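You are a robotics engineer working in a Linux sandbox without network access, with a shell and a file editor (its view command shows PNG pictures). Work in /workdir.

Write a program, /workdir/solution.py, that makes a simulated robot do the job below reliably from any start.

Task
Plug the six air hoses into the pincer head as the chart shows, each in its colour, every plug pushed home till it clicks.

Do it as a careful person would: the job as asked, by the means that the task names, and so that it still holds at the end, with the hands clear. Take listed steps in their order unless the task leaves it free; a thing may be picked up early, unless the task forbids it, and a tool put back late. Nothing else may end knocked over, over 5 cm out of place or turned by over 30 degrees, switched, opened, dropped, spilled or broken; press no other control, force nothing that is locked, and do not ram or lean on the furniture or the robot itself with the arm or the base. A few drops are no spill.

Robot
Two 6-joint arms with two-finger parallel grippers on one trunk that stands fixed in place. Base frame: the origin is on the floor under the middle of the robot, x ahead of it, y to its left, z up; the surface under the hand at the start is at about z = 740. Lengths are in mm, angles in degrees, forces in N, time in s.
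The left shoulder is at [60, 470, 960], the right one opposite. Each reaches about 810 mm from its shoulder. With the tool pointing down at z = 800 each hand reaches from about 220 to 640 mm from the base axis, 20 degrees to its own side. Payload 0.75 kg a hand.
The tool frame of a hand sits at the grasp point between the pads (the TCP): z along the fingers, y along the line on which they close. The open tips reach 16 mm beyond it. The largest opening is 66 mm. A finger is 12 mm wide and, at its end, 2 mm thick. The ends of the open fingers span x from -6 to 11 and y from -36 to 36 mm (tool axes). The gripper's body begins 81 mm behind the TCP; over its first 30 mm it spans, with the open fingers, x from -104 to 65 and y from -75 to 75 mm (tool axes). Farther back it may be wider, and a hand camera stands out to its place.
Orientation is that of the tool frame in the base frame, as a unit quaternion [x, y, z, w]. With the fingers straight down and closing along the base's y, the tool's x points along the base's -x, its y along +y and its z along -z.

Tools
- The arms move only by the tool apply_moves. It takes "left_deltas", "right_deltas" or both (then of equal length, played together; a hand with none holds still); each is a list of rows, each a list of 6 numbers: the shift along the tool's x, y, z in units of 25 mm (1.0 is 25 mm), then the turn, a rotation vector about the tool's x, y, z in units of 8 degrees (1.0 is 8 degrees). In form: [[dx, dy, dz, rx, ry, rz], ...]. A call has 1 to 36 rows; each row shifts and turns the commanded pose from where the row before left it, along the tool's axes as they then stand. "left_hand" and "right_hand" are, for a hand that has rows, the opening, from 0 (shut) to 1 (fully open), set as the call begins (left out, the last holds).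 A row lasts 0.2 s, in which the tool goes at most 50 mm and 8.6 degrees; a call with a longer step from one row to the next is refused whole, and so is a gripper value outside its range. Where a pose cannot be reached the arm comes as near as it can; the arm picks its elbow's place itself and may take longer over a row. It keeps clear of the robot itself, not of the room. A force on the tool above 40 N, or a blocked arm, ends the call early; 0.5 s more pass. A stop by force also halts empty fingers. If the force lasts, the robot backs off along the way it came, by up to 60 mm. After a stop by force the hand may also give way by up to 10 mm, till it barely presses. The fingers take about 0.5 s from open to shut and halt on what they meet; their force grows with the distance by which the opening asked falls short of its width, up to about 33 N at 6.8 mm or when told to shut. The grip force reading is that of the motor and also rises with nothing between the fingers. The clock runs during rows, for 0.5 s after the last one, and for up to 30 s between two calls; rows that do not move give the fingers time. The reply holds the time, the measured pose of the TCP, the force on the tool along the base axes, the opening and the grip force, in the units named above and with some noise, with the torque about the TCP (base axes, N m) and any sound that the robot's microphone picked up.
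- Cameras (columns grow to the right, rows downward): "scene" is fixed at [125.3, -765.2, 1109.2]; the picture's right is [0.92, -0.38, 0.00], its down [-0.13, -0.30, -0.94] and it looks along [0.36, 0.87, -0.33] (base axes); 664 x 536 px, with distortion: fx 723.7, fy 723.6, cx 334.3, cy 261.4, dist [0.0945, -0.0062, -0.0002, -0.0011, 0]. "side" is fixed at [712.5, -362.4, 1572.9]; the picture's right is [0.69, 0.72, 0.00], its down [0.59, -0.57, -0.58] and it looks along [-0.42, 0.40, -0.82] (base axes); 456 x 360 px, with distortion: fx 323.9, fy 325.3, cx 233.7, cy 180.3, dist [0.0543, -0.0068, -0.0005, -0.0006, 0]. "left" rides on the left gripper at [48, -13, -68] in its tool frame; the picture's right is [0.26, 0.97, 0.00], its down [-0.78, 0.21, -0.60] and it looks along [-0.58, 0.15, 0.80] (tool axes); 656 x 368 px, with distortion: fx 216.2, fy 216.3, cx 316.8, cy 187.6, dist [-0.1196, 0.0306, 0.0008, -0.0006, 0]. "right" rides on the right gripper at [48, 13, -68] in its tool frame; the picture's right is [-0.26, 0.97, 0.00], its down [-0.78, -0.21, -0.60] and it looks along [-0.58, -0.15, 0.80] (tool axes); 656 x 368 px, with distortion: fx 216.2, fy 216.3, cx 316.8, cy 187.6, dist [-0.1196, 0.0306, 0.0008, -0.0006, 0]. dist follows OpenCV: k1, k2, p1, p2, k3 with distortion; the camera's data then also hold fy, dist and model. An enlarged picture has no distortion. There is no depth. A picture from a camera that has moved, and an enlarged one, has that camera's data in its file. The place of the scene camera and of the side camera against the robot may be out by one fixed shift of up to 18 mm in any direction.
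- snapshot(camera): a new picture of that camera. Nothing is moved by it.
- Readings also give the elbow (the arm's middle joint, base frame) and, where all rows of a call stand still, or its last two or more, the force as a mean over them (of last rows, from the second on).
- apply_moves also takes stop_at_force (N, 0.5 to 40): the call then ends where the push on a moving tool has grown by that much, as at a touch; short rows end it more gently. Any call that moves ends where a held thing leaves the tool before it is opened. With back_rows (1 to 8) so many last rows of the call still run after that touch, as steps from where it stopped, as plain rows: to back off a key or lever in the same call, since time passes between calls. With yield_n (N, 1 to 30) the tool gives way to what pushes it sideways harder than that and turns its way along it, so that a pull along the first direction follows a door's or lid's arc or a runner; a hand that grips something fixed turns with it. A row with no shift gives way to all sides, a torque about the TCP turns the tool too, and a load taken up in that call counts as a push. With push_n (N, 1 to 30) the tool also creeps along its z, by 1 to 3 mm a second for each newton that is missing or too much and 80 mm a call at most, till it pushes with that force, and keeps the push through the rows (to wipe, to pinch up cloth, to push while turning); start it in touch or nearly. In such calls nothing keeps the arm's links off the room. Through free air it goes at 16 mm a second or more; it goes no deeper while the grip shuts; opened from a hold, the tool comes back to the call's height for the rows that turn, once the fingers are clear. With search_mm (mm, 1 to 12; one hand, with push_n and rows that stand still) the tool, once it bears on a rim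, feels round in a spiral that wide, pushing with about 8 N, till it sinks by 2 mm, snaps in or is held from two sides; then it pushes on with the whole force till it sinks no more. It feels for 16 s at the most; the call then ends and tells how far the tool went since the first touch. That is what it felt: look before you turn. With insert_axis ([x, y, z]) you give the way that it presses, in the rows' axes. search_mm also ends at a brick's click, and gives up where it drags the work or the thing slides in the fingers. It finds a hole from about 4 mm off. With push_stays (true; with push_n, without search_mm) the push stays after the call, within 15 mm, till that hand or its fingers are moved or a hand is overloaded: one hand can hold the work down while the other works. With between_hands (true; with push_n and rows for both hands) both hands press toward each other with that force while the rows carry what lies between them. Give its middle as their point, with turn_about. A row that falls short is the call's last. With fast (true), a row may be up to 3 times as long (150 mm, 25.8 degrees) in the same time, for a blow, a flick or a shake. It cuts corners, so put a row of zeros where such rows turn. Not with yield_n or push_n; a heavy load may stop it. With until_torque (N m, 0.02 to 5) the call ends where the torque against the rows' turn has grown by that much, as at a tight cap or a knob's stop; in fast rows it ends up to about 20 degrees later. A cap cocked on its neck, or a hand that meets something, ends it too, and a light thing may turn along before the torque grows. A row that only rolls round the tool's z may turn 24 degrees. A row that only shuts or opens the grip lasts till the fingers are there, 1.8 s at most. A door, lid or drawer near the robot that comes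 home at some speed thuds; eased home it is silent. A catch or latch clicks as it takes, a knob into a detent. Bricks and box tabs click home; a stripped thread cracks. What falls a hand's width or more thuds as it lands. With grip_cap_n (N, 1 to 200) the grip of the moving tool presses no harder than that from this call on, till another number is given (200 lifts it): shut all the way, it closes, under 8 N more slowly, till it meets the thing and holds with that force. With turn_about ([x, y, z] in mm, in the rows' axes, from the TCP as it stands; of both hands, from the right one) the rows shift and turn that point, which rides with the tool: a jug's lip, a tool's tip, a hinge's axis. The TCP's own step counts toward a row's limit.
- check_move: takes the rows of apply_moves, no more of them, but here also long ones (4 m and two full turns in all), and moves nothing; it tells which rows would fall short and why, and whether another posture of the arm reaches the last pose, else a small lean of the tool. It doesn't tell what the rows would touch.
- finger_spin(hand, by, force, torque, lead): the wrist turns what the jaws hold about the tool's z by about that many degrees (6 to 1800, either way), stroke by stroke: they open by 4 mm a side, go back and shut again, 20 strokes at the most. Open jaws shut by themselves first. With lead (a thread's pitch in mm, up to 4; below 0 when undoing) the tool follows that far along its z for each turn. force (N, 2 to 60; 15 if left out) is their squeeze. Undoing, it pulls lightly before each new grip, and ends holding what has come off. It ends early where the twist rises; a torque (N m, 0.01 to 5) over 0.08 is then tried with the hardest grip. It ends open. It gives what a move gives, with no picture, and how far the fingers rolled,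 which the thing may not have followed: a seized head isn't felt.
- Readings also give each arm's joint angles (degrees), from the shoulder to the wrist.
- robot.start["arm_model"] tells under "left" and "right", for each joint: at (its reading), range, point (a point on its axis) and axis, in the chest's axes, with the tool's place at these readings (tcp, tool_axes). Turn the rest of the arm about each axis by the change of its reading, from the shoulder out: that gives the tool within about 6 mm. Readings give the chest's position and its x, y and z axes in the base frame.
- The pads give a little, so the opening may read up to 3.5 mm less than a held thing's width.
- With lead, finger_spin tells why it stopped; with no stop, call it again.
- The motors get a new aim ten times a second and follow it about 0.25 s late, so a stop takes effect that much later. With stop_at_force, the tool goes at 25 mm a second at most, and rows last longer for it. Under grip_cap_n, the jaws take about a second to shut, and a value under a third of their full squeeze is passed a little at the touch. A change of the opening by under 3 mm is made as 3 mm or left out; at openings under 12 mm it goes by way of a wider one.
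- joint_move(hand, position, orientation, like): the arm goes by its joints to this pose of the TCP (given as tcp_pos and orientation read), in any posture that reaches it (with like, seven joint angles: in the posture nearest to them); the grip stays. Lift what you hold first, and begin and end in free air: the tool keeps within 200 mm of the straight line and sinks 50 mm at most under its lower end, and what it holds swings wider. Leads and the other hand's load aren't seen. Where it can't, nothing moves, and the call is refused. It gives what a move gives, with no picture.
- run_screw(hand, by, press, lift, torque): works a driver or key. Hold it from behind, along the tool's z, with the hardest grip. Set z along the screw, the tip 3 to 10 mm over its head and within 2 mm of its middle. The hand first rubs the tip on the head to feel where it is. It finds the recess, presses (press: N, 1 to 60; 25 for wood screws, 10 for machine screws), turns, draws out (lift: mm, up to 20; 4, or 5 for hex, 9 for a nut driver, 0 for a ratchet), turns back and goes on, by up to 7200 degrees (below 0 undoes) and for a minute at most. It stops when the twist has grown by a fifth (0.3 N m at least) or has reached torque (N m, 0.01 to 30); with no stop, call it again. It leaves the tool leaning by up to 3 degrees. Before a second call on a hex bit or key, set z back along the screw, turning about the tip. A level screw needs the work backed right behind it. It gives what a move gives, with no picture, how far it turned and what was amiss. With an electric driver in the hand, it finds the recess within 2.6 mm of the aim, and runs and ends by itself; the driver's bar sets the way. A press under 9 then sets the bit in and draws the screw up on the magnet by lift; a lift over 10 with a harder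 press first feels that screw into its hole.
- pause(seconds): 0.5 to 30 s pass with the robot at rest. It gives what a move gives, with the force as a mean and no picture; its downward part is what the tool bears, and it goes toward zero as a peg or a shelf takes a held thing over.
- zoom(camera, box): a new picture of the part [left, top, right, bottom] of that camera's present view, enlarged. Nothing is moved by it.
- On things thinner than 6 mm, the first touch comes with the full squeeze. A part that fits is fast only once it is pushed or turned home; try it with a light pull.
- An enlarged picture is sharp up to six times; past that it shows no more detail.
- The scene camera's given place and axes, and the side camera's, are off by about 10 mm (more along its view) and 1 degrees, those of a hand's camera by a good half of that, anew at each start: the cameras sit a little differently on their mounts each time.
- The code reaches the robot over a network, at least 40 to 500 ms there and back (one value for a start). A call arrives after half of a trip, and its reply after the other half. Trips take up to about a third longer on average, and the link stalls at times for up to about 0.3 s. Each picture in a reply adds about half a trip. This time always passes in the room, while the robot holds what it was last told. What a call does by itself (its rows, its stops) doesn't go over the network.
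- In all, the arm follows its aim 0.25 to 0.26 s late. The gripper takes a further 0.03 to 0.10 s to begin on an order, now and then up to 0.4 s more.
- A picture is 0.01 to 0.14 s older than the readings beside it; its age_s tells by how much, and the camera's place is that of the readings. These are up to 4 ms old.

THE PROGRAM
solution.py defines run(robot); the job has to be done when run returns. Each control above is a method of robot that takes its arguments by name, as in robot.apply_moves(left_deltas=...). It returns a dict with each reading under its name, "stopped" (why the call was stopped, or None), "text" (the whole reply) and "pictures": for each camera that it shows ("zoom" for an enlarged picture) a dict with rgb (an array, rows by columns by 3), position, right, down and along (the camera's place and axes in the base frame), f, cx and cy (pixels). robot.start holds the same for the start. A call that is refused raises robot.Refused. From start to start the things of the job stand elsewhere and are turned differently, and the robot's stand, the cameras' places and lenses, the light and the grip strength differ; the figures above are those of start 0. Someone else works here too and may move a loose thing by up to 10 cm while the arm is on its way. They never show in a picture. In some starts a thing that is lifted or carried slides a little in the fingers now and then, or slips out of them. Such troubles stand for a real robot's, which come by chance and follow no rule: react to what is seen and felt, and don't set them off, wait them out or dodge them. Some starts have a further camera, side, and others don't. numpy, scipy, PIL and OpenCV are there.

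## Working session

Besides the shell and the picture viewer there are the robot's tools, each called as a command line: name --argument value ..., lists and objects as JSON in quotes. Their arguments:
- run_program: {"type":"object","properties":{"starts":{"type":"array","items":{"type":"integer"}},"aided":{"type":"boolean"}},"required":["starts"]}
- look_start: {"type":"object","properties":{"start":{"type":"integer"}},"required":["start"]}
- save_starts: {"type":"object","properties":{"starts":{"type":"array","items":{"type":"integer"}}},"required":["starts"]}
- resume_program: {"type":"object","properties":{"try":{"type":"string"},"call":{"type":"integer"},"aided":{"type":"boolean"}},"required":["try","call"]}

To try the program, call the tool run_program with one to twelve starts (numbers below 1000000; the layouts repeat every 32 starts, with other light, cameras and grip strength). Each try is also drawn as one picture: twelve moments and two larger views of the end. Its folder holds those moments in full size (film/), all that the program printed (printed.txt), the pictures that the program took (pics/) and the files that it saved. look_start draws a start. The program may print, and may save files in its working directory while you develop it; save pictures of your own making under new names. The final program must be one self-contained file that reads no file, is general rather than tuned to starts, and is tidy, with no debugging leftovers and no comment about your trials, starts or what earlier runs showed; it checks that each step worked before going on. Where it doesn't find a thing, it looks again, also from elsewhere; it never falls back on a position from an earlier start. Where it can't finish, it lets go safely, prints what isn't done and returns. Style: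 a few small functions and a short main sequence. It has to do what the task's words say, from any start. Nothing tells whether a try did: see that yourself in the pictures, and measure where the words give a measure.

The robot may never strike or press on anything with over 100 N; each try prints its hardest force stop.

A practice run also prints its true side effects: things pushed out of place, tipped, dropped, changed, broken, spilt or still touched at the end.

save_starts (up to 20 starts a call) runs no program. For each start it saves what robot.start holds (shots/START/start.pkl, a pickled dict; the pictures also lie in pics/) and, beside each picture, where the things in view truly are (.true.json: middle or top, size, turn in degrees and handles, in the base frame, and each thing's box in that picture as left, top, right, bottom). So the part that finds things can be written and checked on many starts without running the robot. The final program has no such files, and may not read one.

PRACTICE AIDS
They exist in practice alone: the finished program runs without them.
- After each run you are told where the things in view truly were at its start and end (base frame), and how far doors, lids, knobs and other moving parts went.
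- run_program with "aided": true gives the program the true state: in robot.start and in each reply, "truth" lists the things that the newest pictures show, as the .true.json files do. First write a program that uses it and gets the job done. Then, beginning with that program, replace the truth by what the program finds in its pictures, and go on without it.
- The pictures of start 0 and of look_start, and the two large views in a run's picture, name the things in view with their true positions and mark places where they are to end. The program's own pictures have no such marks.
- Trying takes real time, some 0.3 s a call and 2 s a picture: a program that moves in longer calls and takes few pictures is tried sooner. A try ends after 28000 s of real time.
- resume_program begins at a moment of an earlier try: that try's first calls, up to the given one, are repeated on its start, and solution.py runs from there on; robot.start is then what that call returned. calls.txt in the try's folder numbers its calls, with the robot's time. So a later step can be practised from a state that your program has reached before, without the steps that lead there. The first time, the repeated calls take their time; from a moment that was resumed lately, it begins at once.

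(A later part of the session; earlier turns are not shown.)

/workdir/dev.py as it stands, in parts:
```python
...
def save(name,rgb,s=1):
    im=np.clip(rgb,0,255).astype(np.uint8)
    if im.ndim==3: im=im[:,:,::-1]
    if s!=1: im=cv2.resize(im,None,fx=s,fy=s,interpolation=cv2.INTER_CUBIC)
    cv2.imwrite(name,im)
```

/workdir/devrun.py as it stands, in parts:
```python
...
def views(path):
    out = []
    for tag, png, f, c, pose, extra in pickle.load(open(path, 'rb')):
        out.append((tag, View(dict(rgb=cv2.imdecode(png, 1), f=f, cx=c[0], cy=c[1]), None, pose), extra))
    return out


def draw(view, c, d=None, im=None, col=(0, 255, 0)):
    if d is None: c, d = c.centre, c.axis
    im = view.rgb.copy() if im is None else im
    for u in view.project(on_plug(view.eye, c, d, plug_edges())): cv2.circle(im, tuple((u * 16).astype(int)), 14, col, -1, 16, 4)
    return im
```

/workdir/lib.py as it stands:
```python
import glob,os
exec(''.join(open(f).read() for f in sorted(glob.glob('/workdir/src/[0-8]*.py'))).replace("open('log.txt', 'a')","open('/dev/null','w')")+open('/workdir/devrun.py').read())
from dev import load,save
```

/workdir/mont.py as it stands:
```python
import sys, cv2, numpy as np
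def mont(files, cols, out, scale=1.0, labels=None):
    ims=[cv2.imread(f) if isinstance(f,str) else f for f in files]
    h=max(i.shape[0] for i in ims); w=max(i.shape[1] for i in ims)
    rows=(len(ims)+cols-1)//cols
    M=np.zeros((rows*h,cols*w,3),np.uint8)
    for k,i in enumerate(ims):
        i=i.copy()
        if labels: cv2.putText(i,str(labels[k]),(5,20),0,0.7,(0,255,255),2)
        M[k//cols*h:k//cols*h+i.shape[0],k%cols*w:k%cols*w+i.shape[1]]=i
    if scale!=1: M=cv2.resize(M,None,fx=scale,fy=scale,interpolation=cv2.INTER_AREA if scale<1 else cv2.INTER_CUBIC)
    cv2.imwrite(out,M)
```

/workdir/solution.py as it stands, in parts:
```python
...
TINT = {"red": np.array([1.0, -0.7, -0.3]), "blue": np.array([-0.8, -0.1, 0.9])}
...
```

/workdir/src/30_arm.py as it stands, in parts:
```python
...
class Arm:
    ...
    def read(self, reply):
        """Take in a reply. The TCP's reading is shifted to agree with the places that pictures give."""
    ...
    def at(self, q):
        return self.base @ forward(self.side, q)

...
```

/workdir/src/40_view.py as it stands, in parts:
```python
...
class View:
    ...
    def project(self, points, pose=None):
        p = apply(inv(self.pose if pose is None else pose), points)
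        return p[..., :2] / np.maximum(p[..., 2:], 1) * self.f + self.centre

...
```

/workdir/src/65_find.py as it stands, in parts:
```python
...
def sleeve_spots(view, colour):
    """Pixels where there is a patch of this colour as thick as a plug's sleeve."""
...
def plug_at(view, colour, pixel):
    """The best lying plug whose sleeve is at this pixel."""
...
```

```bash
cd /workdir; cat src/00_head.py src/10_geo.py src/20_kin.py src/30_arm.py
```

```text
import cv2
import numpy as np
from scipy.optimize import least_squares
from scipy.spatial.transform import Rotation
import pickle  #D
np.set_printoptions(suppress=True, precision=1, linewidth=200)  #D
LOG = open('log.txt', 'a')  #D
def log(*a): print(*a, file=LOG, flush=True)  #D

# The head's frame: origin in the middle of the numbered row, x towards the pincers, z up.
PORTS = {str(i + 1): (0, 100 - 40 * i) for i in range(6)}
PORTS.update({f"{name} {colour}": (x, y) for colour, x in (("red", 67), ("blue", 132))
              for name, y in (("LEFT", 95), ("TOE", 0), ("RIGHT", -95))})
PORTS = {name: np.array([x, y, 0.0]) for name, (x, y) in PORTS.items()}
HOLES = np.array(list(PORTS.values()))
TABLE = -43.0
# Solid parts as (x from, x to, y from, y to, top).
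BLOCKS = np.array([(-52, 215, -148, 148, -35), (-47, 16, -118, 118, 0)]
                  + [(50, 148, y - 18, y + 18, 0) for y in (-95, 0, 95)]
                  + [(148, 215, y - 14, y + 14, -6) for y in (-95, 0, 95)]
                  + [(250, 450, -210, 210, 240)], float)


# ---------------------------------------------------------------- geometry

X, Y, Z = np.eye(3)


def frame(R=np.eye(3), p=(0, 0, 0)):
    M = np.eye(4)
    M[:3, :3], M[:3, 3] = R, p
    return M


def inv(M):
    return frame(M[:3, :3].T, -M[:3, :3].T @ M[:3, 3])


def rot(axis, degrees=1):
    return cv2.Rodrigues(np.radians(degrees) * np.asarray(axis, float))[0]


def to_vec(M):
    return np.r_[M[:3, 3], np.degrees(cv2.Rodrigues(M[:3, :3])[0].ravel())]


def from_vec(v):
    return frame(rot(v[3:]), v[:3])


def apply(M, points):
    return np.asarray(points) @ M[:3, :3].T + M[:3, 3]


def shifted(M, v):
    return frame(M[:3, :3], M[:3, 3] + v)


def norm(v):
    return np.linalg.norm(v, axis=-1)


def unit(v):
    return v / (norm(v)[..., None] + 1e-12)


def heading(v):
    return np.degrees(np.arctan2(v[1], v[0]))


def leaning(yaw, tilt, roll=0):
    """Fingers down, leaning by tilt towards yaw; the camera is underneath at roll 0, on top at 180."""
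    return rot(Z, yaw) @ rot(Y, -tilt) @ np.diag([-1.0, 1, -1]) @ rot(Z, roll)


# ---------------------------------------------------------------- kinematics

SIGN = {"left": -1, "right": 1}
UPPER, FORE, HAND = np.hypot(300, 60), 300.0, 199.7
LOW, HIGH = np.array([[-170, -100, 5, -168, 12, -168], [170, 68, 172, 168, 121, 168.0]])
REACH = 596
STIFFNESS = np.array([50, 270, 225, 45, 45, 15.0])


def shoulder(side):
    return np.array([60, -470 * SIGN[side], 960.0])


def forward(side, q):
    s = SIGN[side]
    upper = rot(Z, s * q[0]) @ rot(Y, q[1])
    fore = upper @ rot(Y, q[2])
    R = fore @ rot(Z, s * q[3]) @ rot(Y, q[4]) @ rot(Z, s * q[5])
    return frame(R, shoulder(side) + upper @ [60, 0, 300] + FORE * fore[:, 2] + HAND * R[:, 2])


def inverse(side, M):
    """Joint angles with the elbow up and the wrist unflipped; a pose too far away is approached."""
    s, w = SIGN[side], M[:3, 3] - HAND * M[:3, 2] - shoulder(side)
    d = min(norm(w), REACH + 6)
    zenith = np.arctan2(norm(w[:2]), w[2])
    upper = np.degrees(zenith - np.arccos((UPPER ** 2 + d * d - FORE ** 2) / (2 * UPPER * d)) - np.arctan(0.2))
    fore = np.degrees(zenith + np.arccos((FORE ** 2 + d * d - UPPER ** 2) / (2 * FORE * d)))
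    R = (rot(Z, heading(w)) @ rot(Y, fore)).T @ M[:3, :3]
    return np.array([s * heading(w), upper, fore - upper, s * heading(R[:2, 2]),
                     np.degrees(np.arccos(np.clip(R[2, 2], -1, 1))), s * heading(R[2, :2] * [-1, 1])])


def lead_for(side, q, point, force):
    """Degrees by which the joints must be aimed ahead for a point of the tool to push with this force."""
    torques = [(apply(forward(side, q + e), point) - apply(forward(side, q - e), point)) @ force / 1000 / np.radians(2)
               for e in np.eye(6)]
    return np.degrees(torques / STIFFNESS)


def hand_outline(opening):
    """Points on the hand's outer edges in the tool frame."""
    w, edges = opening / 2, []
    for y in (-27, 0, 27):
        edges += [[(-40, y, -80), (-104, y, -98), (-116, y, -121), (-75, y, -140), (-35, y, -200)],
                  [(30, y, -75), (54, y, -72), (62, y, -83), (35, y, -200)]]
    for s, t in ((1, 1), (1, -1), (-1, 1), (-1, -1)):
        edges += [[(4 + 5 * t, s * (w + 2), 16), (3 + 13 * t, s * (w + 13), -13), (28 * t, s * (w + 21), -50),
                   (24 * t, 77 * s, -73), (24 * t, 77 * s, -99)], [(4 + 5 * t, s * w, 16), (28 * t, s * w, -50)]]
    return np.vstack([np.linspace(a, b, 6) for edge in edges for a, b in zip(edge, edge[1:])])


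# ---------------------------------------------------------------- arms

class Trouble(Exception):
    """A step did not work out."""


def camera_pose(picture):
    U, _, V = np.linalg.svd(np.array([picture["right"], picture["down"], picture["along"]]).T)
    return frame(U @ V, picture["position"])


class Arm:
    """One arm in the head's frame. Its true pose is the reading corrected by the calibration."""

    def __init__(self, robot, side):
        self.robot, self.side, self.sign = robot, side, SIGN[side]
        self.lens, self.gaps = robot.start["pictures"][side], [np.zeros(3)]
        self.read(robot.start)
        self.base, self.offsets = frame(p=(-400, 0, TABLE - 740)), np.zeros(6)
        turn = inv(self.tcp) @ camera_pose(self.lens)
        self.mount = self.nominal_mount = frame(turn[:3, :3], (47.5, 12.6 * self.sign, -67.6))
        self.other = self.held = None

    def read(self, reply):
        """Take in a reply. The TCP's reading is shifted to agree with the places that pictures give."""
        turn = Rotation.from_quat(reply[self.side + "_orientation"]).as_matrix()
        self.tcp = frame(turn, reply[self.side + "_tcp_pos"])
        self.reading = inverse(self.side, shifted(self.tcp, np.median(self.gaps, 0)))
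        self.force = np.array(reply.get(self.side + "_mean force", reply[self.side + "_contact_force"]))  #D
        self.width = reply[self.side + "_gripper_width"]
        self.reply = reply

    @property
    def q(self):
        return self.reading + self.offsets

    @property
    def pose(self):
        return self.at(self.q)

    @property
    def plug(self):
        """The held plug in the head's frame (held is the same in the tool's frame)."""
        return self.held.moved(self.pose)

    def at(self, q):
        return self.base @ forward(self.side, q)

    def joints(self, M):
        return inverse(self.side, inv(self.base) @ M)

    def azimuth(self, point):
        """The heading from the shoulder to a point."""
        return heading(point - apply(self.base, shoulder(self.side)))

    def room(self, M):
        """Degrees to the nearest joint limit; negative where the pose is out of reach."""
        reading = self.joints(M) - self.offsets
        stretch = REACH - norm(apply(inv(self.base) @ M, -HAND * Z) - shoulder(self.side))
        return min((reading - LOW).min(), (HIGH - reading).min(), stretch / 2)

    def with_wrist(self, q, position):
        """Keep the wrist angles of q and bring the TCP to position with the first three joints."""
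        q = q.copy()
        for _ in range(10):
            q[:3] += 0.7 * (self.joints(frame(self.at(q)[:3, :3], position)) - q)[:3]
        return q

    def rows(self, waypoints, step, start=None):
        """Rows through joint waypoints. Starting from the measured pose takes up what the joints lag."""
        rows, q0 = [], self.reading if start is None else start - self.offsets
        for q1 in np.reshape(waypoints, (-1, 6)) - self.offsets:
            gap = to_vec(inv(forward(self.side, q0)) @ forward(self.side, q1))
            n = int(max(norm(gap[:3]) / step, norm(gap[3:]) / 6.5, abs(q1 - q0).max() / 10)) + 1
            poses = [forward(self.side, q) for q in np.linspace(q0, q1, n + 1)]
            rows += [(to_vec(inv(a) @ b) / [25, 25, 25, 8, 8, 8]).tolist() for a, b in zip(poses, poses[1:])]
            q0 = q1
        self.target = self.at(q0 + self.offsets)[:3, 3]  #D
        return rows

    def play(self, waypoints, opening=None, still=1, step=30, start=None):
        options = {} if opening is None else {self.side + "_hand": opening / 66}
        send({self: self.rows(waypoints, step, start)}, still, **options)

    def line(self, M):
        """Joint waypoints that take the TCP along a straight line."""
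        gap = to_vec(inv(self.pose) @ M)
        n = int(max(norm(gap[:3]) / 20, norm(gap[3:]) / 6)) + 1
        return [self.joints(self.pose @ from_vec(gap * k / n)) for k in range(1, n + 1)]

    def straight(self, M, **options):
        self.play(self.line(M), **options)

    def settle(self, M, tolerance=1.0, tries=5):
        """Reach M precisely. Every joint arrives the way it turns in a descent, so its friction repeats."""
        q = self.joints(M)
        rise = self.joints(shifted(M, 8 * Z)) - q
        back = q + rise + np.where(abs(rise) > 0.05, np.sign(rise), -1) * [1.2, 1.0, 0.9, 1.0, 1.0, 1.0]
        for attempt in range(tries):
            start = self.q if attempt < 2 else (self.q + q) / 2
            self.play([back, back, *np.linspace(back, q, 4)], start=start)
            if norm((self.pose[:3, 3] - M[:3, 3]) * [1, 1, 0.6]) < tolerance:
                break

    def zoom(self, box):
        """An undistorted picture with the calibrated camera pose."""
        picture = self.robot.zoom(camera=self.side, box=[int(b) for b in box])["pictures"]["zoom"]
        tcp = camera_pose(picture) @ inv(self.nominal_mount)
        self.gaps.append(tcp[:3, 3] - self.tcp[:3, 3])
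        reading = inverse(self.side, tcp)
        return View(picture, reading, self.at(reading + self.offsets) @ self.mount)

    def look(self, point, radius):
        """An enlarged picture round a point."""
        p = apply(inv(self.pose @ self.mount), point)
        rows, columns = self.lens["rgb"].shape[:2]
        half = np.clip(radius * self.lens["f"] / p[2], 55, 240) * np.array([1, rows / columns])
        middle = p[:2] / p[2] * self.lens["f"] + [self.lens["cx"], self.lens["cy"]]
        middle = np.clip(middle, half, [columns, rows] - half)
        return self.zoom(np.r_[middle - half, middle + half])


def send(rows, still=1, **options):
    """Play the rows of one arm or of both. A stop, or a plug that is no longer held, is trouble."""
    first = next(iter(rows))
    count = max(map(len, rows.values())) + still
    for i in range(0, count, 36):
        deltas = {arm.side + "_deltas": (own + [[0.0] * 6] * count)[i:min(i + 36, count)] for arm, own in rows.items()}
        reply = first.robot.apply_moves(**deltas, **options)
        for arm in (first, first.other):
            arm.read(reply)
        odd = [l for l in reply['text'].split('\n') if not l.startswith(('time_s', 'left_', 'right_', 'chest', 'left joints', 'right joints'))]  #D
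        for a in rows: log('  ', a.side[0], reply['time_s'], 'p', a.pose[:3, 3], 'e', a.pose[:3, 3] - a.target, 'F', a.force, 'q', a.q.round().astype(int), 'w', a.width, reply['stopped'] or '', *odd)  #D
        lost = [arm for arm in (first, first.other) if arm.held and arm.width < 8]
        for arm in lost:
            arm.held = None
        if lost or reply["stopped"]:
            raise Trouble(reply["stopped"] or "a plug slipped out of the fingers")


def both_arms(robot):
    left, right = Arm(robot, "left"), Arm(robot, "right")
    left.other, right.other = right, left
    return {"left": left, "right": right}
```

```bash
cd /workdir; cat src/40_view.py src/50_plug.py
```

```text
# ---------------------------------------------------------------- pictures

class View:
    """A picture and the pose of the camera that took it."""

    def __init__(self, picture, reading, pose):
        self.rgb, self.f = picture["rgb"], picture["f"]
        self.centre = np.array([picture["cx"], picture["cy"]])
        self.reading, self.pose = reading, pose
        self.smooth = cv2.GaussianBlur(self.rgb.astype(np.float32), (0, 0), 0.8)

    @property
    def eye(self):
        return self.pose[:3, 3]

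    def project(self, points, pose=None):
        p = apply(inv(self.pose if pose is None else pose), points)
        return p[..., :2] / np.maximum(p[..., 2:], 1) * self.f + self.centre

    def rays(self, pixels):
        p = (np.asarray(pixels, float) - self.centre) / self.f
        return np.concatenate([p, np.ones_like(p[..., :1])], -1) @ self.pose[:3, :3].T

    def on_level(self, pixels, z):
        d = self.rays(pixels)
        return self.eye + d * (z - self.eye[2]) / d[..., 2:]

    def sample(self, pixels, image=None):
        """Colours (or another image) at these pixels; NaN outside the picture."""
        image = self.smooth if image is None else image
        u = pixels.reshape(-1, pixels.shape[-2], 2).astype(np.float32)
        parts = [cv2.remap(image, v, None, cv2.INTER_LINEAR, borderValue=(np.nan,) * 3)
                 for v in np.array_split(u, len(u) // 30000 + 1)]
        return np.concatenate(parts).reshape(pixels.shape[:-1] + image.shape[2:])


def dark_spots(view, size=27):
    """Centres of small, dark, elliptical spots."""
    grey = cv2.GaussianBlur(view.rgb.astype(np.float32).max(2), (0, 0), 0.7)
    around = cv2.morphologyEx(grey, cv2.MORPH_CLOSE, cv2.getStructuringElement(cv2.MORPH_ELLIPSE, (size, size)))
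    mask = ((grey < 0.68 * around) & (around > 50)).astype(np.uint8)
    spots = []
    for contour in cv2.findContours(mask, cv2.RETR_LIST, cv2.CHAIN_APPROX_NONE)[0]:
        if len(contour) >= 8:
            middle, (a, b), _ = cv2.fitEllipse(contour)
            if 0.3 * b < a and b < size and abs(cv2.contourArea(contour) / (np.pi * a * b / 4) - 1) < 0.1:
                spots.append(middle)
    return np.reshape(spots, (-1, 2))


def match_holes(view, camera, spots, index):
    """Refine the camera's pose in the head's frame, given the spot that shows each hole (-1: none)."""
    seen = index >= 0
    fit = least_squares(lambda v: (view.project(HOLES[seen], camera @ from_vec(v)) - spots[index[seen]]).ravel(),
                        np.zeros(6), loss="soft_l1", f_scale=0.4)
    camera = camera @ from_vec(fit.x)
    gaps = norm(view.project(HOLES, camera)[:, None] - spots)
    return camera, np.where(gaps.min(1) < 1.5, gaps.argmin(1), -1)


def find_head(view):
    """The camera's pose in the head's frame from the pattern of the ports, or None."""
    spots = dark_spots(view)
    if len(spots) < 6:
        return None
    seen = view.on_level(spots, 0) @ [1, 1j, 0]
    model, matches = HOLES @ [1, 1j, 0], set()
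    for a, b in zip(*np.triu_indices(len(model), 1)):
        scale = (seen - seen[:, None]) / (model[b] - model[a])
        for i, j in zip(*np.nonzero((abs(abs(scale) - 1) < 0.22) & (abs(np.angle(scale)) < 0.5))):
            gaps = abs((seen[i] + scale[i, j] * (model - model[a]))[:, None] - seen)
            matches.add((np.clip(1 - gaps.min(1) / 8, 0, 1).sum(), tuple(np.where(gaps.min(1) < 8, gaps.argmin(1), -1))))
    best, most = None, 5
    for index in list(dict.fromkeys(index for _, index in sorted(matches, reverse=True)))[:5]:
        camera, index = view.pose, np.array(index)
        for _ in range(2):
            if (index >= 0).sum() >= 5:
                camera, index = match_holes(view, camera, spots, index)
        found = index >= 0
        if found.sum() > most and found[6:].sum() >= 2 and found[:6].sum() >= 2:
            best, most = camera, found.sum()
    return best


# ---------------------------------------------------------------- plugs

TINT = {"red": np.array([1.0, -0.7, -0.3]), "blue": np.array([-0.8, -0.1, 0.9])}
TIP, SHOULDER, RADIUS = 21.0, 9.0, 6.8
HUE, DARK, ANY = range(3)


class Plug:
    """A plug's colour, its centre, and its axis, which points to the tip."""

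    def __init__(self, colour, centre, axis, score=0):
        self.colour, self.centre, self.axis, self.score = colour, centre, axis, score

    def at(self, s):
        return self.centre + s * self.axis

    def moved(self, M):
        return Plug(self.colour, apply(M, self.centre), M[:3, :3] @ self.axis, self.score)
    def __repr__(self): return f'{self.colour}{self.centre}h{heading(self.axis):.0f}p{np.degrees(np.arcsin(self.axis[2])):.0f}s{self.score:.2f}'  #D


def plug_edges():
    """Edges of a plug: along its axis, radius, place across it, outward step (along, radial), kind."""
    edges = []
    for t in np.linspace(-0.8, 0.8, 7):
        edges += [(s, RADIUS, t, out, 0, kind) for s, out, kind in ((-8, 1, HUE), (3, -1, DARK), (5, 1, DARK), (9, 1, ANY))]
    for t in (-1, 1):
        edges += [(s, RADIUS, t, 0, 1, HUE) for s in (-16.5, -15, -13, -11, -9.5)]
        edges += [(s, RADIUS + s + 18, t, -0.7, 0.7, HUE) for s in (-19, -20)]
        edges += [(s, RADIUS, t, 0, 1, DARK) for s in (3.7, 4.3)] + [(s, RADIUS, t, 0, 1, ANY) for s in (6, 7, 8)]
        edges += [(s, 2.95, t, 0, 1, ANY) for s in (12, 14, 16, 18)] + [(20, 2, t, 0.7, 0.7, ANY)]
    return np.array(edges, float)


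EDGES = plug_edges()


def on_plug(eye, centre, axis, places):
    """Points on the side of the plug that faces the eye, for many poses at once."""
    centre, axis = centre[..., None, :], axis[..., None, :]
    towards = eye - centre - ((eye - centre) * axis).sum(-1, keepdims=True) * axis
    s, r, t = places.T[:3, :, None]
    angle = np.arcsin(t) * (1 - 2 / np.pi * r / np.maximum(norm(towards)[..., None], 20))
    return centre + s * axis + r * (np.cos(angle) * unit(towards) + np.sin(angle) * np.cross(axis, unit(towards)))


def edge_strength(view, colour, centre, axis, width):
    """For each pose and edge, how clearly the picture shows it (about 0 to 1)."""
    width = max(width, 1.2 * np.median(norm(centre - view.eye)) / view.f)
    step = np.c_[EDGES[:, 3:5], np.zeros(len(EDGES))] * width
    inner, outer = (view.sample(view.project(on_plug(view.eye, centre, axis, EDGES[:, :3] + k * step))) for k in (-1, 1))
    change = np.nan_to_num(np.log((inner + 12) / (outer + 12)))
    return np.tanh(np.select([EDGES[:, 5] == HUE, EDGES[:, 5] == DARK],
                             [change @ TINT[colour] / 0.6, -change.mean(-1) / 0.5], norm(change) / 0.8))


def fit_plug(views, guess, spread, penalty=lambda centres, axes: 0, rounds=20):
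    """Search round a guess for the pose whose edges show best in these views."""
    random = np.random.default_rng(0)
    mean, cov = np.r_[guess.centre, guess.axis], np.diag(np.square(np.repeat(spread, 3)))
    for width in np.r_[np.geomspace(1.2, 0.22, rounds - 4), [0.22] * 4]:
        poses = random.multivariate_normal(mean, cov, 500)
        poses[0] = mean
        poses[:, 3:] = unit(poses[:, 3:])
        scores = np.mean([edge_strength(view, guess.colour, poses[:, :3], poses[:, 3:], width) for view in views], (0, 2))
        best = np.argsort(penalty(poses[:, :3], poses[:, 3:]) - scores)[:40]
        mean = poses[best].mean(0)
        cov = 0.25 * cov + 0.9 * np.cov(poses[best].T)
    return Plug(guess.colour, mean[:3], unit(mean[3:]), scores[best].mean())


def find_hole(view, point):
    """Where the picture shows the port expected at point, and how much of its rim is in sight."""
    grid = np.arange(-4, 4.1, 0.2)
    middles = point + np.stack(np.meshgrid(grid, grid, [0]), -1).reshape(-1, 1, 3)
    rim = np.array([rot(Z, a) @ X for a in range(0, 360, 15)])
    inner, outer = (np.nan_to_num(view.sample(view.project(middles + r * rim)).min(-1)) for r in (2.9, 4.3))
    contrast = np.tanh((outer - inner) / (np.median(outer) + 5) / 0.3)
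    score = contrast.mean(1)
    top = score > score.max() - 0.03
    ray = unit(middles[top].mean((0, 1)) - view.eye)
    return view.eye + ray * (ray @ (point - view.eye)), (contrast[score.argmax()] > 0.25).mean()
```

```bash
cd /workdir; cat src/60_cell.py src/65_find.py src/70_pick.py src/75_insert.py
```

```text
# ---------------------------------------------------------------- moving about

def ground(points, plugged=(), margin=0):
    """Height of what stands under these points, the solids grown sideways by margin."""
    plugs = [(x - 7, x + 7, y - 7, y + 7, 31) for x, y, _ in (PORTS[name] for name in plugged)]
    boxes = np.vstack([BLOCKS, np.reshape(plugs, (-1, 5))])
    p = np.asarray(points)[..., None, :2]
    inside = ((p > boxes[:, [0, 2]] - margin) & (p < boxes[:, [1, 3]] + margin)).all(-1)
    return np.where(inside, boxes[:, 4], TABLE).max(-1)


def clearance(M, plugged=(), opening=24, margin=8, behind=np.inf):
    """Height of the hand above the things under it; parts ahead of tool z = behind are left out."""
    outline = hand_outline(opening)
    points = apply(M, outline[outline[:, 2] < behind])
    return (points[:, 2] - ground(points, plugged, margin)).min()


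def travel(arm, M, plugged=(), gap=25, **options):
    """Go to M through free air: the TCP on a straight line, raised where the hand needs it."""
    q0, q1, p0 = arm.q, arm.joints(M), arm.pose[:3, 3]
    n = int(max(norm(M[:3, 3] - p0) / 25, abs(q1 - q0).max() / 6)) + 2
    joints, line = np.linspace(q0, q1, n), np.linspace(p0, M[:3, 3], n)
    lack = [gap - clearance(arm.at(arm.with_wrist(q, p)), plugged, arm.width, 20) for q, p in zip(joints, line)]
    steps = abs(np.arange(n) - np.arange(n)[:, None])
    lift = np.clip((lack - 15.0 * np.maximum(steps - 1, 0)).max(1), 0, None)
    log('travel', n, 'lift', lift.max().round(), lift[0].round(), lift[-1].round())  #D
    path = [arm.with_wrist(q, p + up * Z) for q, p, up in zip(joints, line, lift)]
    arm.play(path[int(lift[0] < 1):] + [q1], **options)


def park(arm, plugged=()):
    travel(arm, arm.base @ frame(leaning(20 * arm.sign, 0), (300, -420 * arm.sign, 1000)), plugged, gap=60)


# ---------------------------------------------------------------- calibration

def locate_head(arms):
    """Find the head roughly and make it the origin for both arms. Gives the arm that saw it."""
    for side, x, y in (("left", 0, 40), ("right", 0, -40), ("left", 70, 110), ("right", 70, -110),
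                       ("left", -60, 0), ("right", -60, 0)):
        arm = arms[side]
        travel(arm, frame(leaning(20 * arm.sign, 10), (x, y, 170)), opening=66, still=3)
        view = arm.zoom([100, 0, 540, 250])
        camera = find_head(view)
        if camera is not None:
            change = camera @ inv(view.pose)
            for each in arms.values():
                each.base = frame(rot(Z, heading(change[:2, 0])), change[:3, 3] * [1, 1, 0]) @ each.base
            return arm
        park(arm)
    raise Trouble("the pincer head was not found")


def facing(arm, R, point, distance):
    """The tool pose with turn R whose camera sees the point in the part of its view free of fingers."""
    return frame(R, point - R @ apply(arm.mount, distance * unit(np.array([0, -0.35, 1]))))


def calibrate(arm):
    """Look at the ports from many sides; fit the arm's base, joint offsets and camera mount to that."""
    sightings = []
    for yaw, tilt, roll in ((-30, 5, 0), (0, 30, 0), (0, 0, 0), (20, -20, 0), (50, 10, 0), (80, 30, 0), (90, 0, 0),
                            (110, 15, 0), (130, 25, 0), (130, 10, 180), (130, 40, 180), (100, 20, 180),
                            (95, 45, 180), (70, 40, 180), (0, 45, 180), (-10, 25, 180)):
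        poses = [facing(arm, leaning(yaw * arm.sign, tilt, roll), np.array([x, y * arm.sign, 0]), distance)
                 for x, y, distance in ((50, -10, 190), (40, -40, 170), (40, -60, 210), (30, -70, 160), (0, -100, 190))]
        poses = [M for M in poses if arm.room(M) > 3 and clearance(M, (), 66, 30) > 50]
        if poses:
            travel(arm, poses[0], gap=55, opening=66, still=3)
            view = arm.zoom([110, 0, 530, 236])
            sightings.append((view.reading, find_head(view)))
    log('sight', [int(c is not None) for r, c in sightings])  #D
    sightings = [(reading, camera) for reading, camera in sightings if camera is not None]
    if len(sightings) < 4:
        raise Trouble(f"the {arm.side} hand's camera did not see the head often enough")

    def residuals(x):
        gaps = [to_vec(inv(from_vec(x[:6]) @ arm.base @ forward(arm.side, reading + x[6:12])
                           @ arm.nominal_mount @ from_vec(x[12:])) @ camera) for reading, camera in sightings]
        likely = [30, 30, 5, 0.5, 0.5, 5] + [1, 1, 1, 2, 2, 2] + [6, 6, 8, 0.8, 0.8, 0.8]
        return np.r_[np.ravel(np.multiply(gaps, [5, 5, 5, 20, 20, 20])), x / likely]

    fit = least_squares(residuals, np.zeros(18), loss="soft_l1", f_scale=2)
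    x = fit.x
    arm.base, arm.offsets, arm.mount = from_vec(x[:6]) @ arm.base, x[6:12], arm.nominal_mount @ from_vec(x[12:])
    log('cal', arm.side, len(sightings), inv(arm.base)[:3, 3], x, 'res %.2f %.2f' % (np.median(abs(fit.fun[:-18])) / 5, abs(fit.fun[:-18]).max() / 5))  #D


def set_up(arms):
    for arm in arms.values():
        park(arm)
    first = locate_head(arms)
    for arm in sorted(arms.values(), key=lambda a: a is not first):
        calibrate(arm)
        park(arm)


# ---------------------------------------------------------------- finding loose plugs

def sleeve_spots(view, colour):
    """Pixels where there is a patch of this colour as thick as a plug's sleeve."""
    scale = view.f / (view.eye[2] - TABLE)
    tint = np.clip(view.smooth @ TINT[colour] / np.percentile(view.smooth, 75), 0, None).astype(np.float32)
    disc = lambda mm: cv2.getStructuringElement(cv2.MORPH_ELLIPSE, (int(mm * scale) | 1,) * 2)
    thick = cv2.morphologyEx(tint, cv2.MORPH_OPEN, disc(6))
    patch = cv2.GaussianBlur(thick - cv2.morphologyEx(thick, cv2.MORPH_OPEN, disc(24)), (0, 0), 2 * scale)
    rows, columns = np.nonzero((patch == cv2.dilate(patch, disc(16))) & (patch > 0.06))
    return np.c_[columns, rows][np.argsort(-patch[rows, columns])[:14]]


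def resting(centres, axes):
    """A mild penalty for poses in which a plug would not lie flat on what is under it."""
    return 0.03 * np.tanh(abs(centres[:, 2] - ground(centres) - RADIUS) / 4) + 0.03 * np.tanh(abs(axes[:, 2]) / 0.1)


def plug_at(view, colour, pixel):
    """The best lying plug whose sleeve is at this pixel."""
    sleeves = [view.on_level(pixel, level + RADIUS) for level in (0, -35, TABLE)]
    sleeve = next((p for p in sleeves if ground(p, (), 3) + RADIUS >= p[2] - 1), sleeves[-1])
    poses = np.array([np.r_[sleeve + rot(Z, a) @ [13.5 + along, across, 0], rot(Z, a) @ X]
                      for a in range(0, 360, 12) for along in (-3, -1.5, 0, 1.5, 3) for across in (-2, 0, 2)])
    best = poses[edge_strength(view, colour, poses[:, :3], poses[:, 3:], 1.3).mean(1).argmax()]
    return fit_plug([view], Plug(colour, best[:3], best[3:]), (1.5, 0.1), resting, rounds=10)


# ---------------------------------------------------------------- picking

FINGER_END, GRIP_AT, OPENING = np.array([4.0, 0, 16.3]), -4.0, 24


def grasp_pose(plug, lean, bank, roll):
    """The tool leans by lean towards the plug's tip and is banked about the plug's axis."""
    pitch = np.degrees(np.arcsin(plug.axis[2]))
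    R = rot(plug.axis, bank) @ leaning(heading(plug.axis), lean + pitch, roll)
    down = unit(R[:, 2] - (R[:, 2] @ plug.axis) * plug.axis)
    depth = RADIUS - 0.3 - 5 * abs(np.sin(np.radians(lean))) - (OPENING / 2 + 2) * abs(np.sin(np.radians(bank)))
    return frame(R, plug.at(GRIP_AT) + depth * down - R @ FINGER_END)


def in_hand(arm, plug):
    """Measure the held plug anew. It is given and returned in the tool frame."""
    view = arm.look(apply(arm.pose, plug.centre), 46)
    return measure_held(view, arm, plug), view


def measure_held(view, arm, plug):
    tool = arm.at(view.reading + arm.offsets)
    between_pads = lambda centres, axes: ((apply(inv(tool), centres)[:, 1] / 8) ** 2 + (axes @ tool[:3, 1] / 0.3) ** 2)
    fits = [fit_plug(view, plug.colour, apply(tool, plug.centre), tool[:3, :3] @ plug.axis, spread, between_pads)
            for spread in ((1, 0.03), (2.5, 0.1), (4, 0.2))]
    centre, axis, score = max(fits, key=lambda fit: fit[2])
    plug = Plug(plug.colour, apply(inv(tool), centre), axis @ tool[:3, :3], score)
    log('held', plug.centre, 'tip', plug.at(TIP), 'ang %.1f %.1f' % (heading(plug.axis[[0, 2]]), np.degrees(plug.axis[1])), [round(f[2], 2) for f in fits])  #D
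    keep(view, 'held', plug.colour, centre, axis)  #D
    return plug


def pick(arm, plug, style, plugged):
    travel(arm, shifted(grasp_pose(plug, *style), 30 * Z), plugged, gap=15, opening=OPENING, still=3)
    view = arm.look(plug.centre, 50)
    plug = Plug(plug.colour, *fit_plug(view, plug.colour, plug.centre, plug.axis, (3, 0.1), resting))
    log('near', plug); keep(view, 'near', plug.colour, plug.centre, plug.axis)  #D
    M = grasp_pose(plug, *style)
    arm.settle(shifted(M, 16 * Z), 1.3)
    arm.straight(M, step=5)
    arm.play([], opening=0, still=5)
    held = Plug(plug.colour, apply(inv(arm.pose), plug.centre), plug.axis @ arm.pose[:3, :3], 1)
    log('expect', held.centre, held.at(TIP))  #D
    in_hand(arm, held)  #D
    arm.straight(shifted(arm.pose, 50 * Z), step=15, still=2)
    return in_hand(arm, held)[0]


def upright(held, yaw, tip):
    """The tool pose, leaning towards yaw, that stands the held plug upright with its tip at this point."""
    R = leaning(yaw, 90 - heading(held.axis[[0, 2]]))
    R = rot(np.degrees(np.cross(R @ held.axis, -Z))) @ R
    return frame(R, tip - R @ held.at(TIP))


# ---------------------------------------------------------------- plugging in

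def press(arm, M, point, forces, deepest):
    """Push straight down from the line through M with growing force. Tells whether it snapped."""
    aim, snapped = arm.q, False
    for force in [*forces, 0]:
        sunk = M[2, 3] - arm.pose[2, 3]
        force = 0 if snapped or sunk > deepest else force
        q = arm.joints(shifted(M, -(sunk + (force > 0)) * Z))
        start, aim = aim, q + lead_for(arm.side, q, point, -force * Z)
        arm.play(np.linspace(start, aim, 4)[1:], start=start)
        log('     press', force, 'sunk %.1f' % (M[2, 3] - arm.pose[2, 3]))  #D
        snapped = snapped or "snap" in arm.reply["text"]
        if force == 0:
            return snapped
```

```bash
cd /workdir; cat e.py; cat runs/026_start6/log.txt | tail -60; cat runs/026_start6/calls.txt | tail -30; cat show.py; cat dev.py; ls runs/026_start6 runs/025_start6
```

```text
def run(robot):
    arms, (c, d) = restore(robot, '/workdir/runs/021_start6/st.pkl'), (np.array([8.3, -0.1, 17.8]), unit(np.array([.773, 0, .635]))); arm = arms['left']; eye = arms['right']
    BLOCKS[-1, 0] = 290
    spot = np.array([20, 60, 150.])
    travel(eye, facing(eye, leaning(80, 48, 0), spot, 200), opening=66)
    travel(arm, frame(leaning(-70, 80, 180), (100, 260, 400)), step=15)
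    travel(arm, frame(leaning(-60, 85, 180), spot + 345 * Z), step=15)
    for k in range(10):
        keep(eye.look(spot, 150), 't%d' % k, robot.pause(seconds=0.5 if k < 6 else 2.3)['time_s'])
    peek(arm, spot + 100 * Z, 350)
    for yaw in (50, 110):
        travel(eye, facing(eye, leaning(yaw, 48, 0), spot, 200), opening=66, still=3); keep(eye.look(spot, 150), 'y%d' % yaw, 0)
    dump(arms, 'st2.pkl', (c, d))
travel 15 lift 0.0 0.0 0.0
   r 222.3 p [ -2.5 -49.6 223. ] e [ 2.8 -6.3 -4.1] F [-3.8 -3.7 -0.8] q [ 43   1 112  48  36 -68] w 65.9 
travel 17 lift 0.0 0.0 0.0
   l 230.1 p [ 94.5 258.5 399.1] e [-5.5 -1.5 -0.9] F [ 1.  -0.6 -2.4] q [ 14  -7 105  83  56  87] w 12.4 
travel 13 lift 0.0 0.0 0.0
   l 236.3 p [ 19.1  63.6 499.8] e [-0.9  3.6  4.8] F [-3.3  5.3 -4.1] q [ 55  -1  84  19  13 160] w 12.4 
travel 20 lift 0.0 0.0 0.0
   r 271.2 p [-49.2 -11.8 226.6] e [ 4.3  5.  -0.4] F [3.4 5.3 0.7] q [ 66  -1 115 -33  23  41] w 65.9 
travel 24 lift 0.0 0.0 0.0
   r 278.2 p [ 42.7 -42.1 228.1] e [-6.9 -0.1  1.1] F [-6.5 -3.2 -1. ] q [ 33  20  86  51  71 -94] w 65.9 
81 213.9 s zoom
82 217.2 s apply_moves
83 222.3 s apply_moves
84 230.1 s apply_moves
85 236.3 s apply_moves
86 236.8 s zoom
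87 238.4 s pause
88 238.9 s zoom
89 240.6 s pause
90 241.0 s zoom
91 242.7 s pause
92 243.2 s zoom
93 244.9 s pause
94 245.3 s zoom
95 247.0 s pause
96 247.4 s zoom
97 249.1 s pause
98 249.5 s zoom
99 253.0 s pause
100 253.5 s zoom
101 256.9 s pause
102 257.4 s zoom
103 260.9 s pause
104 261.3 s zoom
105 264.8 s pause
106 265.3 s zoom
107 271.2 s apply_moves
108 271.6 s zoom
109 278.2 s apply_moves
110 278.6 s zoom
import sys,glob
from mont import mont
d=sorted(glob.glob('runs/*'))[-1] if sys.argv[1]=='-' else glob.glob('runs/'+sys.argv[1]+'*')[0]
f=[x for x in sorted(glob.glob(d+'/pics/*.png')) if '/000_' not in x]
f=eval('f['+sys.argv[2]+']') if len(sys.argv)>2 else f
cols=int(sys.argv[3]) if len(sys.argv)>3 else 4
mont(f,cols,'v/a.png',min(1,3/cols),[x.split('/')[-1][:3] for x in f]); print(d,len(f))
import json, cv2, numpy as np
def load(path):
    path=path.replace('.png','')
    d=json.load(open(path+'.json'))
    p={k:(np.array(v,float) if isinstance(v,list) else v) for k,v in d.items()}
    p['rgb']=cv2.imread(path+'.png')[:,:,::-1].copy()
    return p
def save(name,rgb,s=1):
    im=np.clip(rgb,0,255).astype(np.uint8)
    if im.ndim==3: im=im[:,:,::-1]
    if s!=1: im=cv2.resize(im,None,fx=s,fy=s,interpolation=cv2.INTER_CUBIC)
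    cv2.imwrite(name,im)
runs/025_start6:
calls.txt
film
film.png
log.txt
pics
printed.txt
solution.py
st2.pkl
views.pkl

runs/026_start6:
calls.txt
film
film.png
log.txt
pics
printed.txt
solution.py
st2.pkl
views.pkl
```

View /workdir/start0/pics/000_side.png

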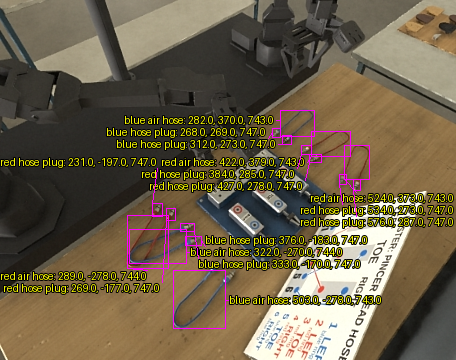

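View /workdir/start0/pics/000_scene.png

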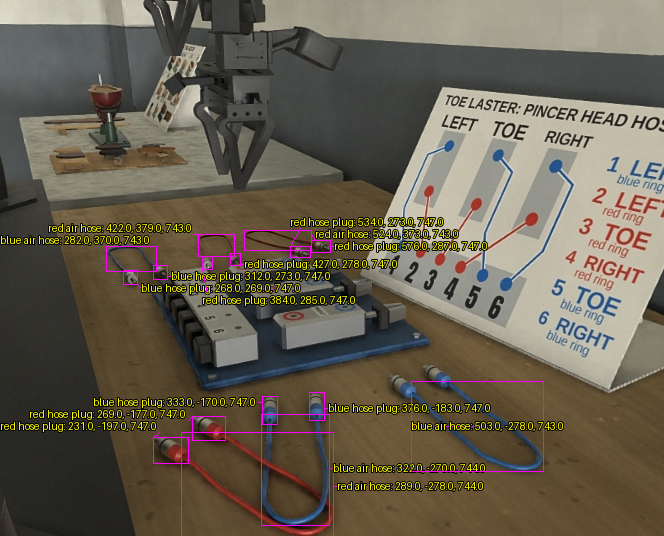

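```bash
cd /workdir; cat truth.py; cat mont.py; python3 - <<'E'
import re
s=open('src/00_head.py').read()
s=s.replace("+ [(250, 450, -210, 210, 240)], float)","+ [(x, 450, -220, 220, top) for x, top in ((255, 55), (295, 155), (335, 240))], float)")
open('src/00_head.py','w').write(s)
E
cat > t.py <<'E'
from lib import *
import time
for r in ('015_start6','015_start18'):
    for tag,v,ex in views('runs/%s/views.pkl'%r):
        t=time.time()
        P=[plug_at(v,c,u) for c in TINT for u in sleeve_spots(v,c)]
        P.sort(key=lambda p:-p.score)
        print(r,tag,v.eye,'%.1fs'%(time.time()-t),len(P),P[:9])
        im=v.rgb.copy()
        for p in P:
            if p.score>.25: draw(v,p,im=im)
        save('v/s_%s_%s.png'%(r,tag),im)
E
sed -i 's/^def draw(view, c, d=None, im=None, col=(0, 255, 0)):/def draw(view, c, d=None, im=None, col=(0, 255, 0)):/' devrun.py; python3 t.py; ls v/s_*
```

```text
import json,glob,numpy as np
def things(n):
    o={}
    for f in glob.glob(f'/workdir/shots/{n}/pics/*.true.json'):
        for t in json.load(open(f))['things']: o[tuple(t['centre'])]=t
    return list(o.values())
def plugs(n):
    th=things(n); hs=[t for t in th if 'air' in t['name']]; o=[]
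    for t in th:
        if 'plug' in t['name']:
            c=np.array(t['centre']); y=np.radians(t['yaw']); d=np.array([np.sin(y),-np.cos(y),0])
            hh=min(hs,key=lambda h:np.linalg.norm(np.array(h['centre'])-c)); side='left' if hh['centre'][1]>c[1] else 'right'
            if (d[1]>0)!=(side=='right'): d=-d
            o.append((side,t['name'].split()[0],c,d))
    return o
import sys, cv2, numpy as np
def mont(files, cols, out, scale=1.0, labels=None):
    ims=[cv2.imread(f) if isinstance(f,str) else f for f in files]
    h=max(i.shape[0] for i in ims); w=max(i.shape[1] for i in ims)
    rows=(len(ims)+cols-1)//cols
    M=np.zeros((rows*h,cols*w,3),np.uint8)
    for k,i in enumerate(ims):
        i=i.copy()
        if labels: cv2.putText(i,str(labels[k]),(5,20),0,0.7,(0,255,255),2)
        M[k//cols*h:k//cols*h+i.shape[0],k%cols*w:k%cols*w+i.shape[1]]=i
    if scale!=1: M=cv2.resize(M,None,fx=scale,fy=scale,interpolation=cv2.INTER_AREA if scale<1 else cv2.INTER_CUBIC)
    cv2.imwrite(out,M)
015_start6 survey [ 61.6 372.  240.4] 2.9s 28 [red[171.4 198.  -36.2]h-125p-0s0.50, red[ 38.  262.7 -36.2]h-98p13s0.45, red[131.  215.6 -36.2]h-125p0s0.43, blue[-46.3 104.6 -30.7]h-93p-0s0.41, blue[-57.7 258.3 -36.2]h-113p0s0.40, blue[-18.5 240.  -36.2]h-114p0s0.39, red[ 81.7 257.4 -36.2]h-98p0s0.37, red[ 63.9 104.1   6.8]h138p32s0.32, red[177.1 215.3 -36.2]h-113p0s0.30]
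015_start6 survey [ 64.  238.7 239.7] 2.9s 28 [blue[-18.2 239.9 -36.2]h-114p0s0.51, red[ 81.9 257.7 -36.2]h-98p-0s0.50, blue[-57.7 258.2 -36.2]h-114p0s0.49, red[ 38.2 263.9 -36.2]h-98p-0s0.47, blue[198.5   7.4 -22.4]h-107p8s0.37, red[69.1  7.   6.8]h-53p22s0.35, red[68.2 96.4  6.8]h-61p20s0.33, blue[-41.4 118.4 -28.2]h-83p-0s0.33, red[136.  102.5   6.8]h-113p0s0.31]
015_start6 survey [  54.7 -366.8  224. ] 3.2s 28 [blue[ 188.5 -203.2  -36.2]h102p1s0.59, blue[ 145.5 -213.6  -36.2]h103p1s0.57, blue[  88.4 -260.9  -36.2]h92p0s0.53, blue[  44.4 -263.   -36.2]h92p0s0.51, red[ -84.2 -178.5  -36.2]h79p0s0.48, red[ -40.8 -187.8  -36.2]h77p2s0.48, blue[ 195.2 -148.1  -36.2]h-175p-0s0.35, blue[ -34.1 -149.9  -36.2]h-19p0s0.33, blue[ 191.4 -234.8  -36.2]h100p-0s0.31]
015_start6 survey [  61.8 -242.6  223.4] 3.3s 28 [blue[  88.7 -261.6  -36.2]h92p-0s0.57, blue[  44.3 -263.8  -36.2]h93p-0s0.55, red[ -40.7 -188.6  -36.2]h78p0s0.54, red[68.2 -8.7  7.7]h45p-34s0.47, blue[205.5 -80.8 -32.5]h-99p-1s0.40, red[ 67.1 -97.2   7. ]h84p21s0.39, blue[ -41.5 -143.7  -28.2]h-94p-18s0.34, blue[130.6 -97.1   6.9]h71p25s0.33, red[155.2 -81.  -29. ]h158p-0s0.33]
015_start18 survey [ 61.3 369.  230.8] 2.6s 21 [red[267.8 205.1 -30.5]h-124p0s0.65, red[232.5 219.1 -36.2]h-123p0s0.63, blue[-133.5  157.1  -36.2]h-79p0s0.54, red[ 68.8 231.4 -36.2]h-65p0s0.54, red[ 28.8 213.2 -36.2]h-66p0s0.53, blue[-90.6 165.  -36.2]h-80p0s0.50, blue[-41.5 118.1 -28.1]h-87p0s0.37, red[285.2 224.6 -36.2]h-131p-0s0.31, red[240.4 246.3 -36.3]h-110p0s0.30]
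015_start18 survey [ 65.3 244.2 231.9] 3.2s 28 [red[272.8 202.1 -34. ]h-114p-0s0.70, blue[-133.8  158.   -36.2]h-79p0s0.60, red[ 68.8 232.2 -36.2]h-66p0s0.60, red[ 28.7 214.1 -36.2]h-66p0s0.58, blue[203.2  80.9 -30.7]h96p-12s0.46, blue[ 63.8 -10.1 -27.5]h-76p29s0.44, red[69.4  8.3  6.8]h-49p18s0.38, red[67.5 97.5  7. ]h-76p18s0.37, blue[-41.6 118.1 -28.2]h-86p-0s0.36]
015_start18 survey [  58.5 -368.3  224.4] 3.2s 28 [blue[ 246.  -216.2  -36.2]h82p0s0.59, blue[ 202.4 -210.6  -36.2]h83p2s0.58, blue[ -10.6 -230.8  -36.2]h81p1s0.53, blue[  33.  -237.   -36.2]h82p0s0.52, red[-133.4 -137.6  -36.2]h61p0s0.46, red[ -90.7 -149.8  -36.2]h63p-0s0.45, red[ 291.4 -212.6    7.7]h-39p-22s0.43, blue[ 292.6 -230.1    7.7]h-74p-16s0.38, red[ 337.9 -190.3  -33.1]h146p-6s0.38]
015_start18 survey [  59.8 -243.6  223.8] 3.4s 28 [blue[  33.3 -238.   -36.2]h82p-0s0.60, blue[ -10.4 -231.8  -36.2]h82p-0s0.58, red[-135.8 -137.7  -36.2]h74p0s0.56, red[ -93.6 -149.2  -36.2]h75p0s0.50, red[67.8 -8.   7.4]h46p-34s0.48, blue[297.6 -95.1   5. ]h-152p-20s0.46, red[ 67.4 -96.6   6.9]h74p23s0.39, blue[61.3 -1.9  6.8]h-76p0s0.35, blue[130.3 -96.6   6.8]h63p28s0.33]
v/s_015_start18_survey.png
v/s_015_start6_survey.png
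```

```bash
cd /workdir; python3 - <<'E'
from lib import *
from mont import mont
ims=[]
for r in ('015_start6','015_start18'):
    for tag,v,ex in views('runs/%s/views.pkl'%r)[::2]:
        P=[plug_at(v,c,u) for c in TINT for u in sleeve_spots(v,c)]
        im=v.rgb.copy()
        for p in P:
            if p.score>.3:
                u=v.project(np.array([p.at(-21),p.at(21)])).astype(int); cv2.arrowedLine(im,tuple(u[0]),tuple(u[1]),(0,255,0),1,16); cv2.putText(im,'%.2f'%p.score,tuple(u[1]),0,.4,(255,255,0),1,16)
        ims.append(im[:,:,::-1].copy())
mont(ims,2,'v/a.png')
E
```

```text
(no output)
```

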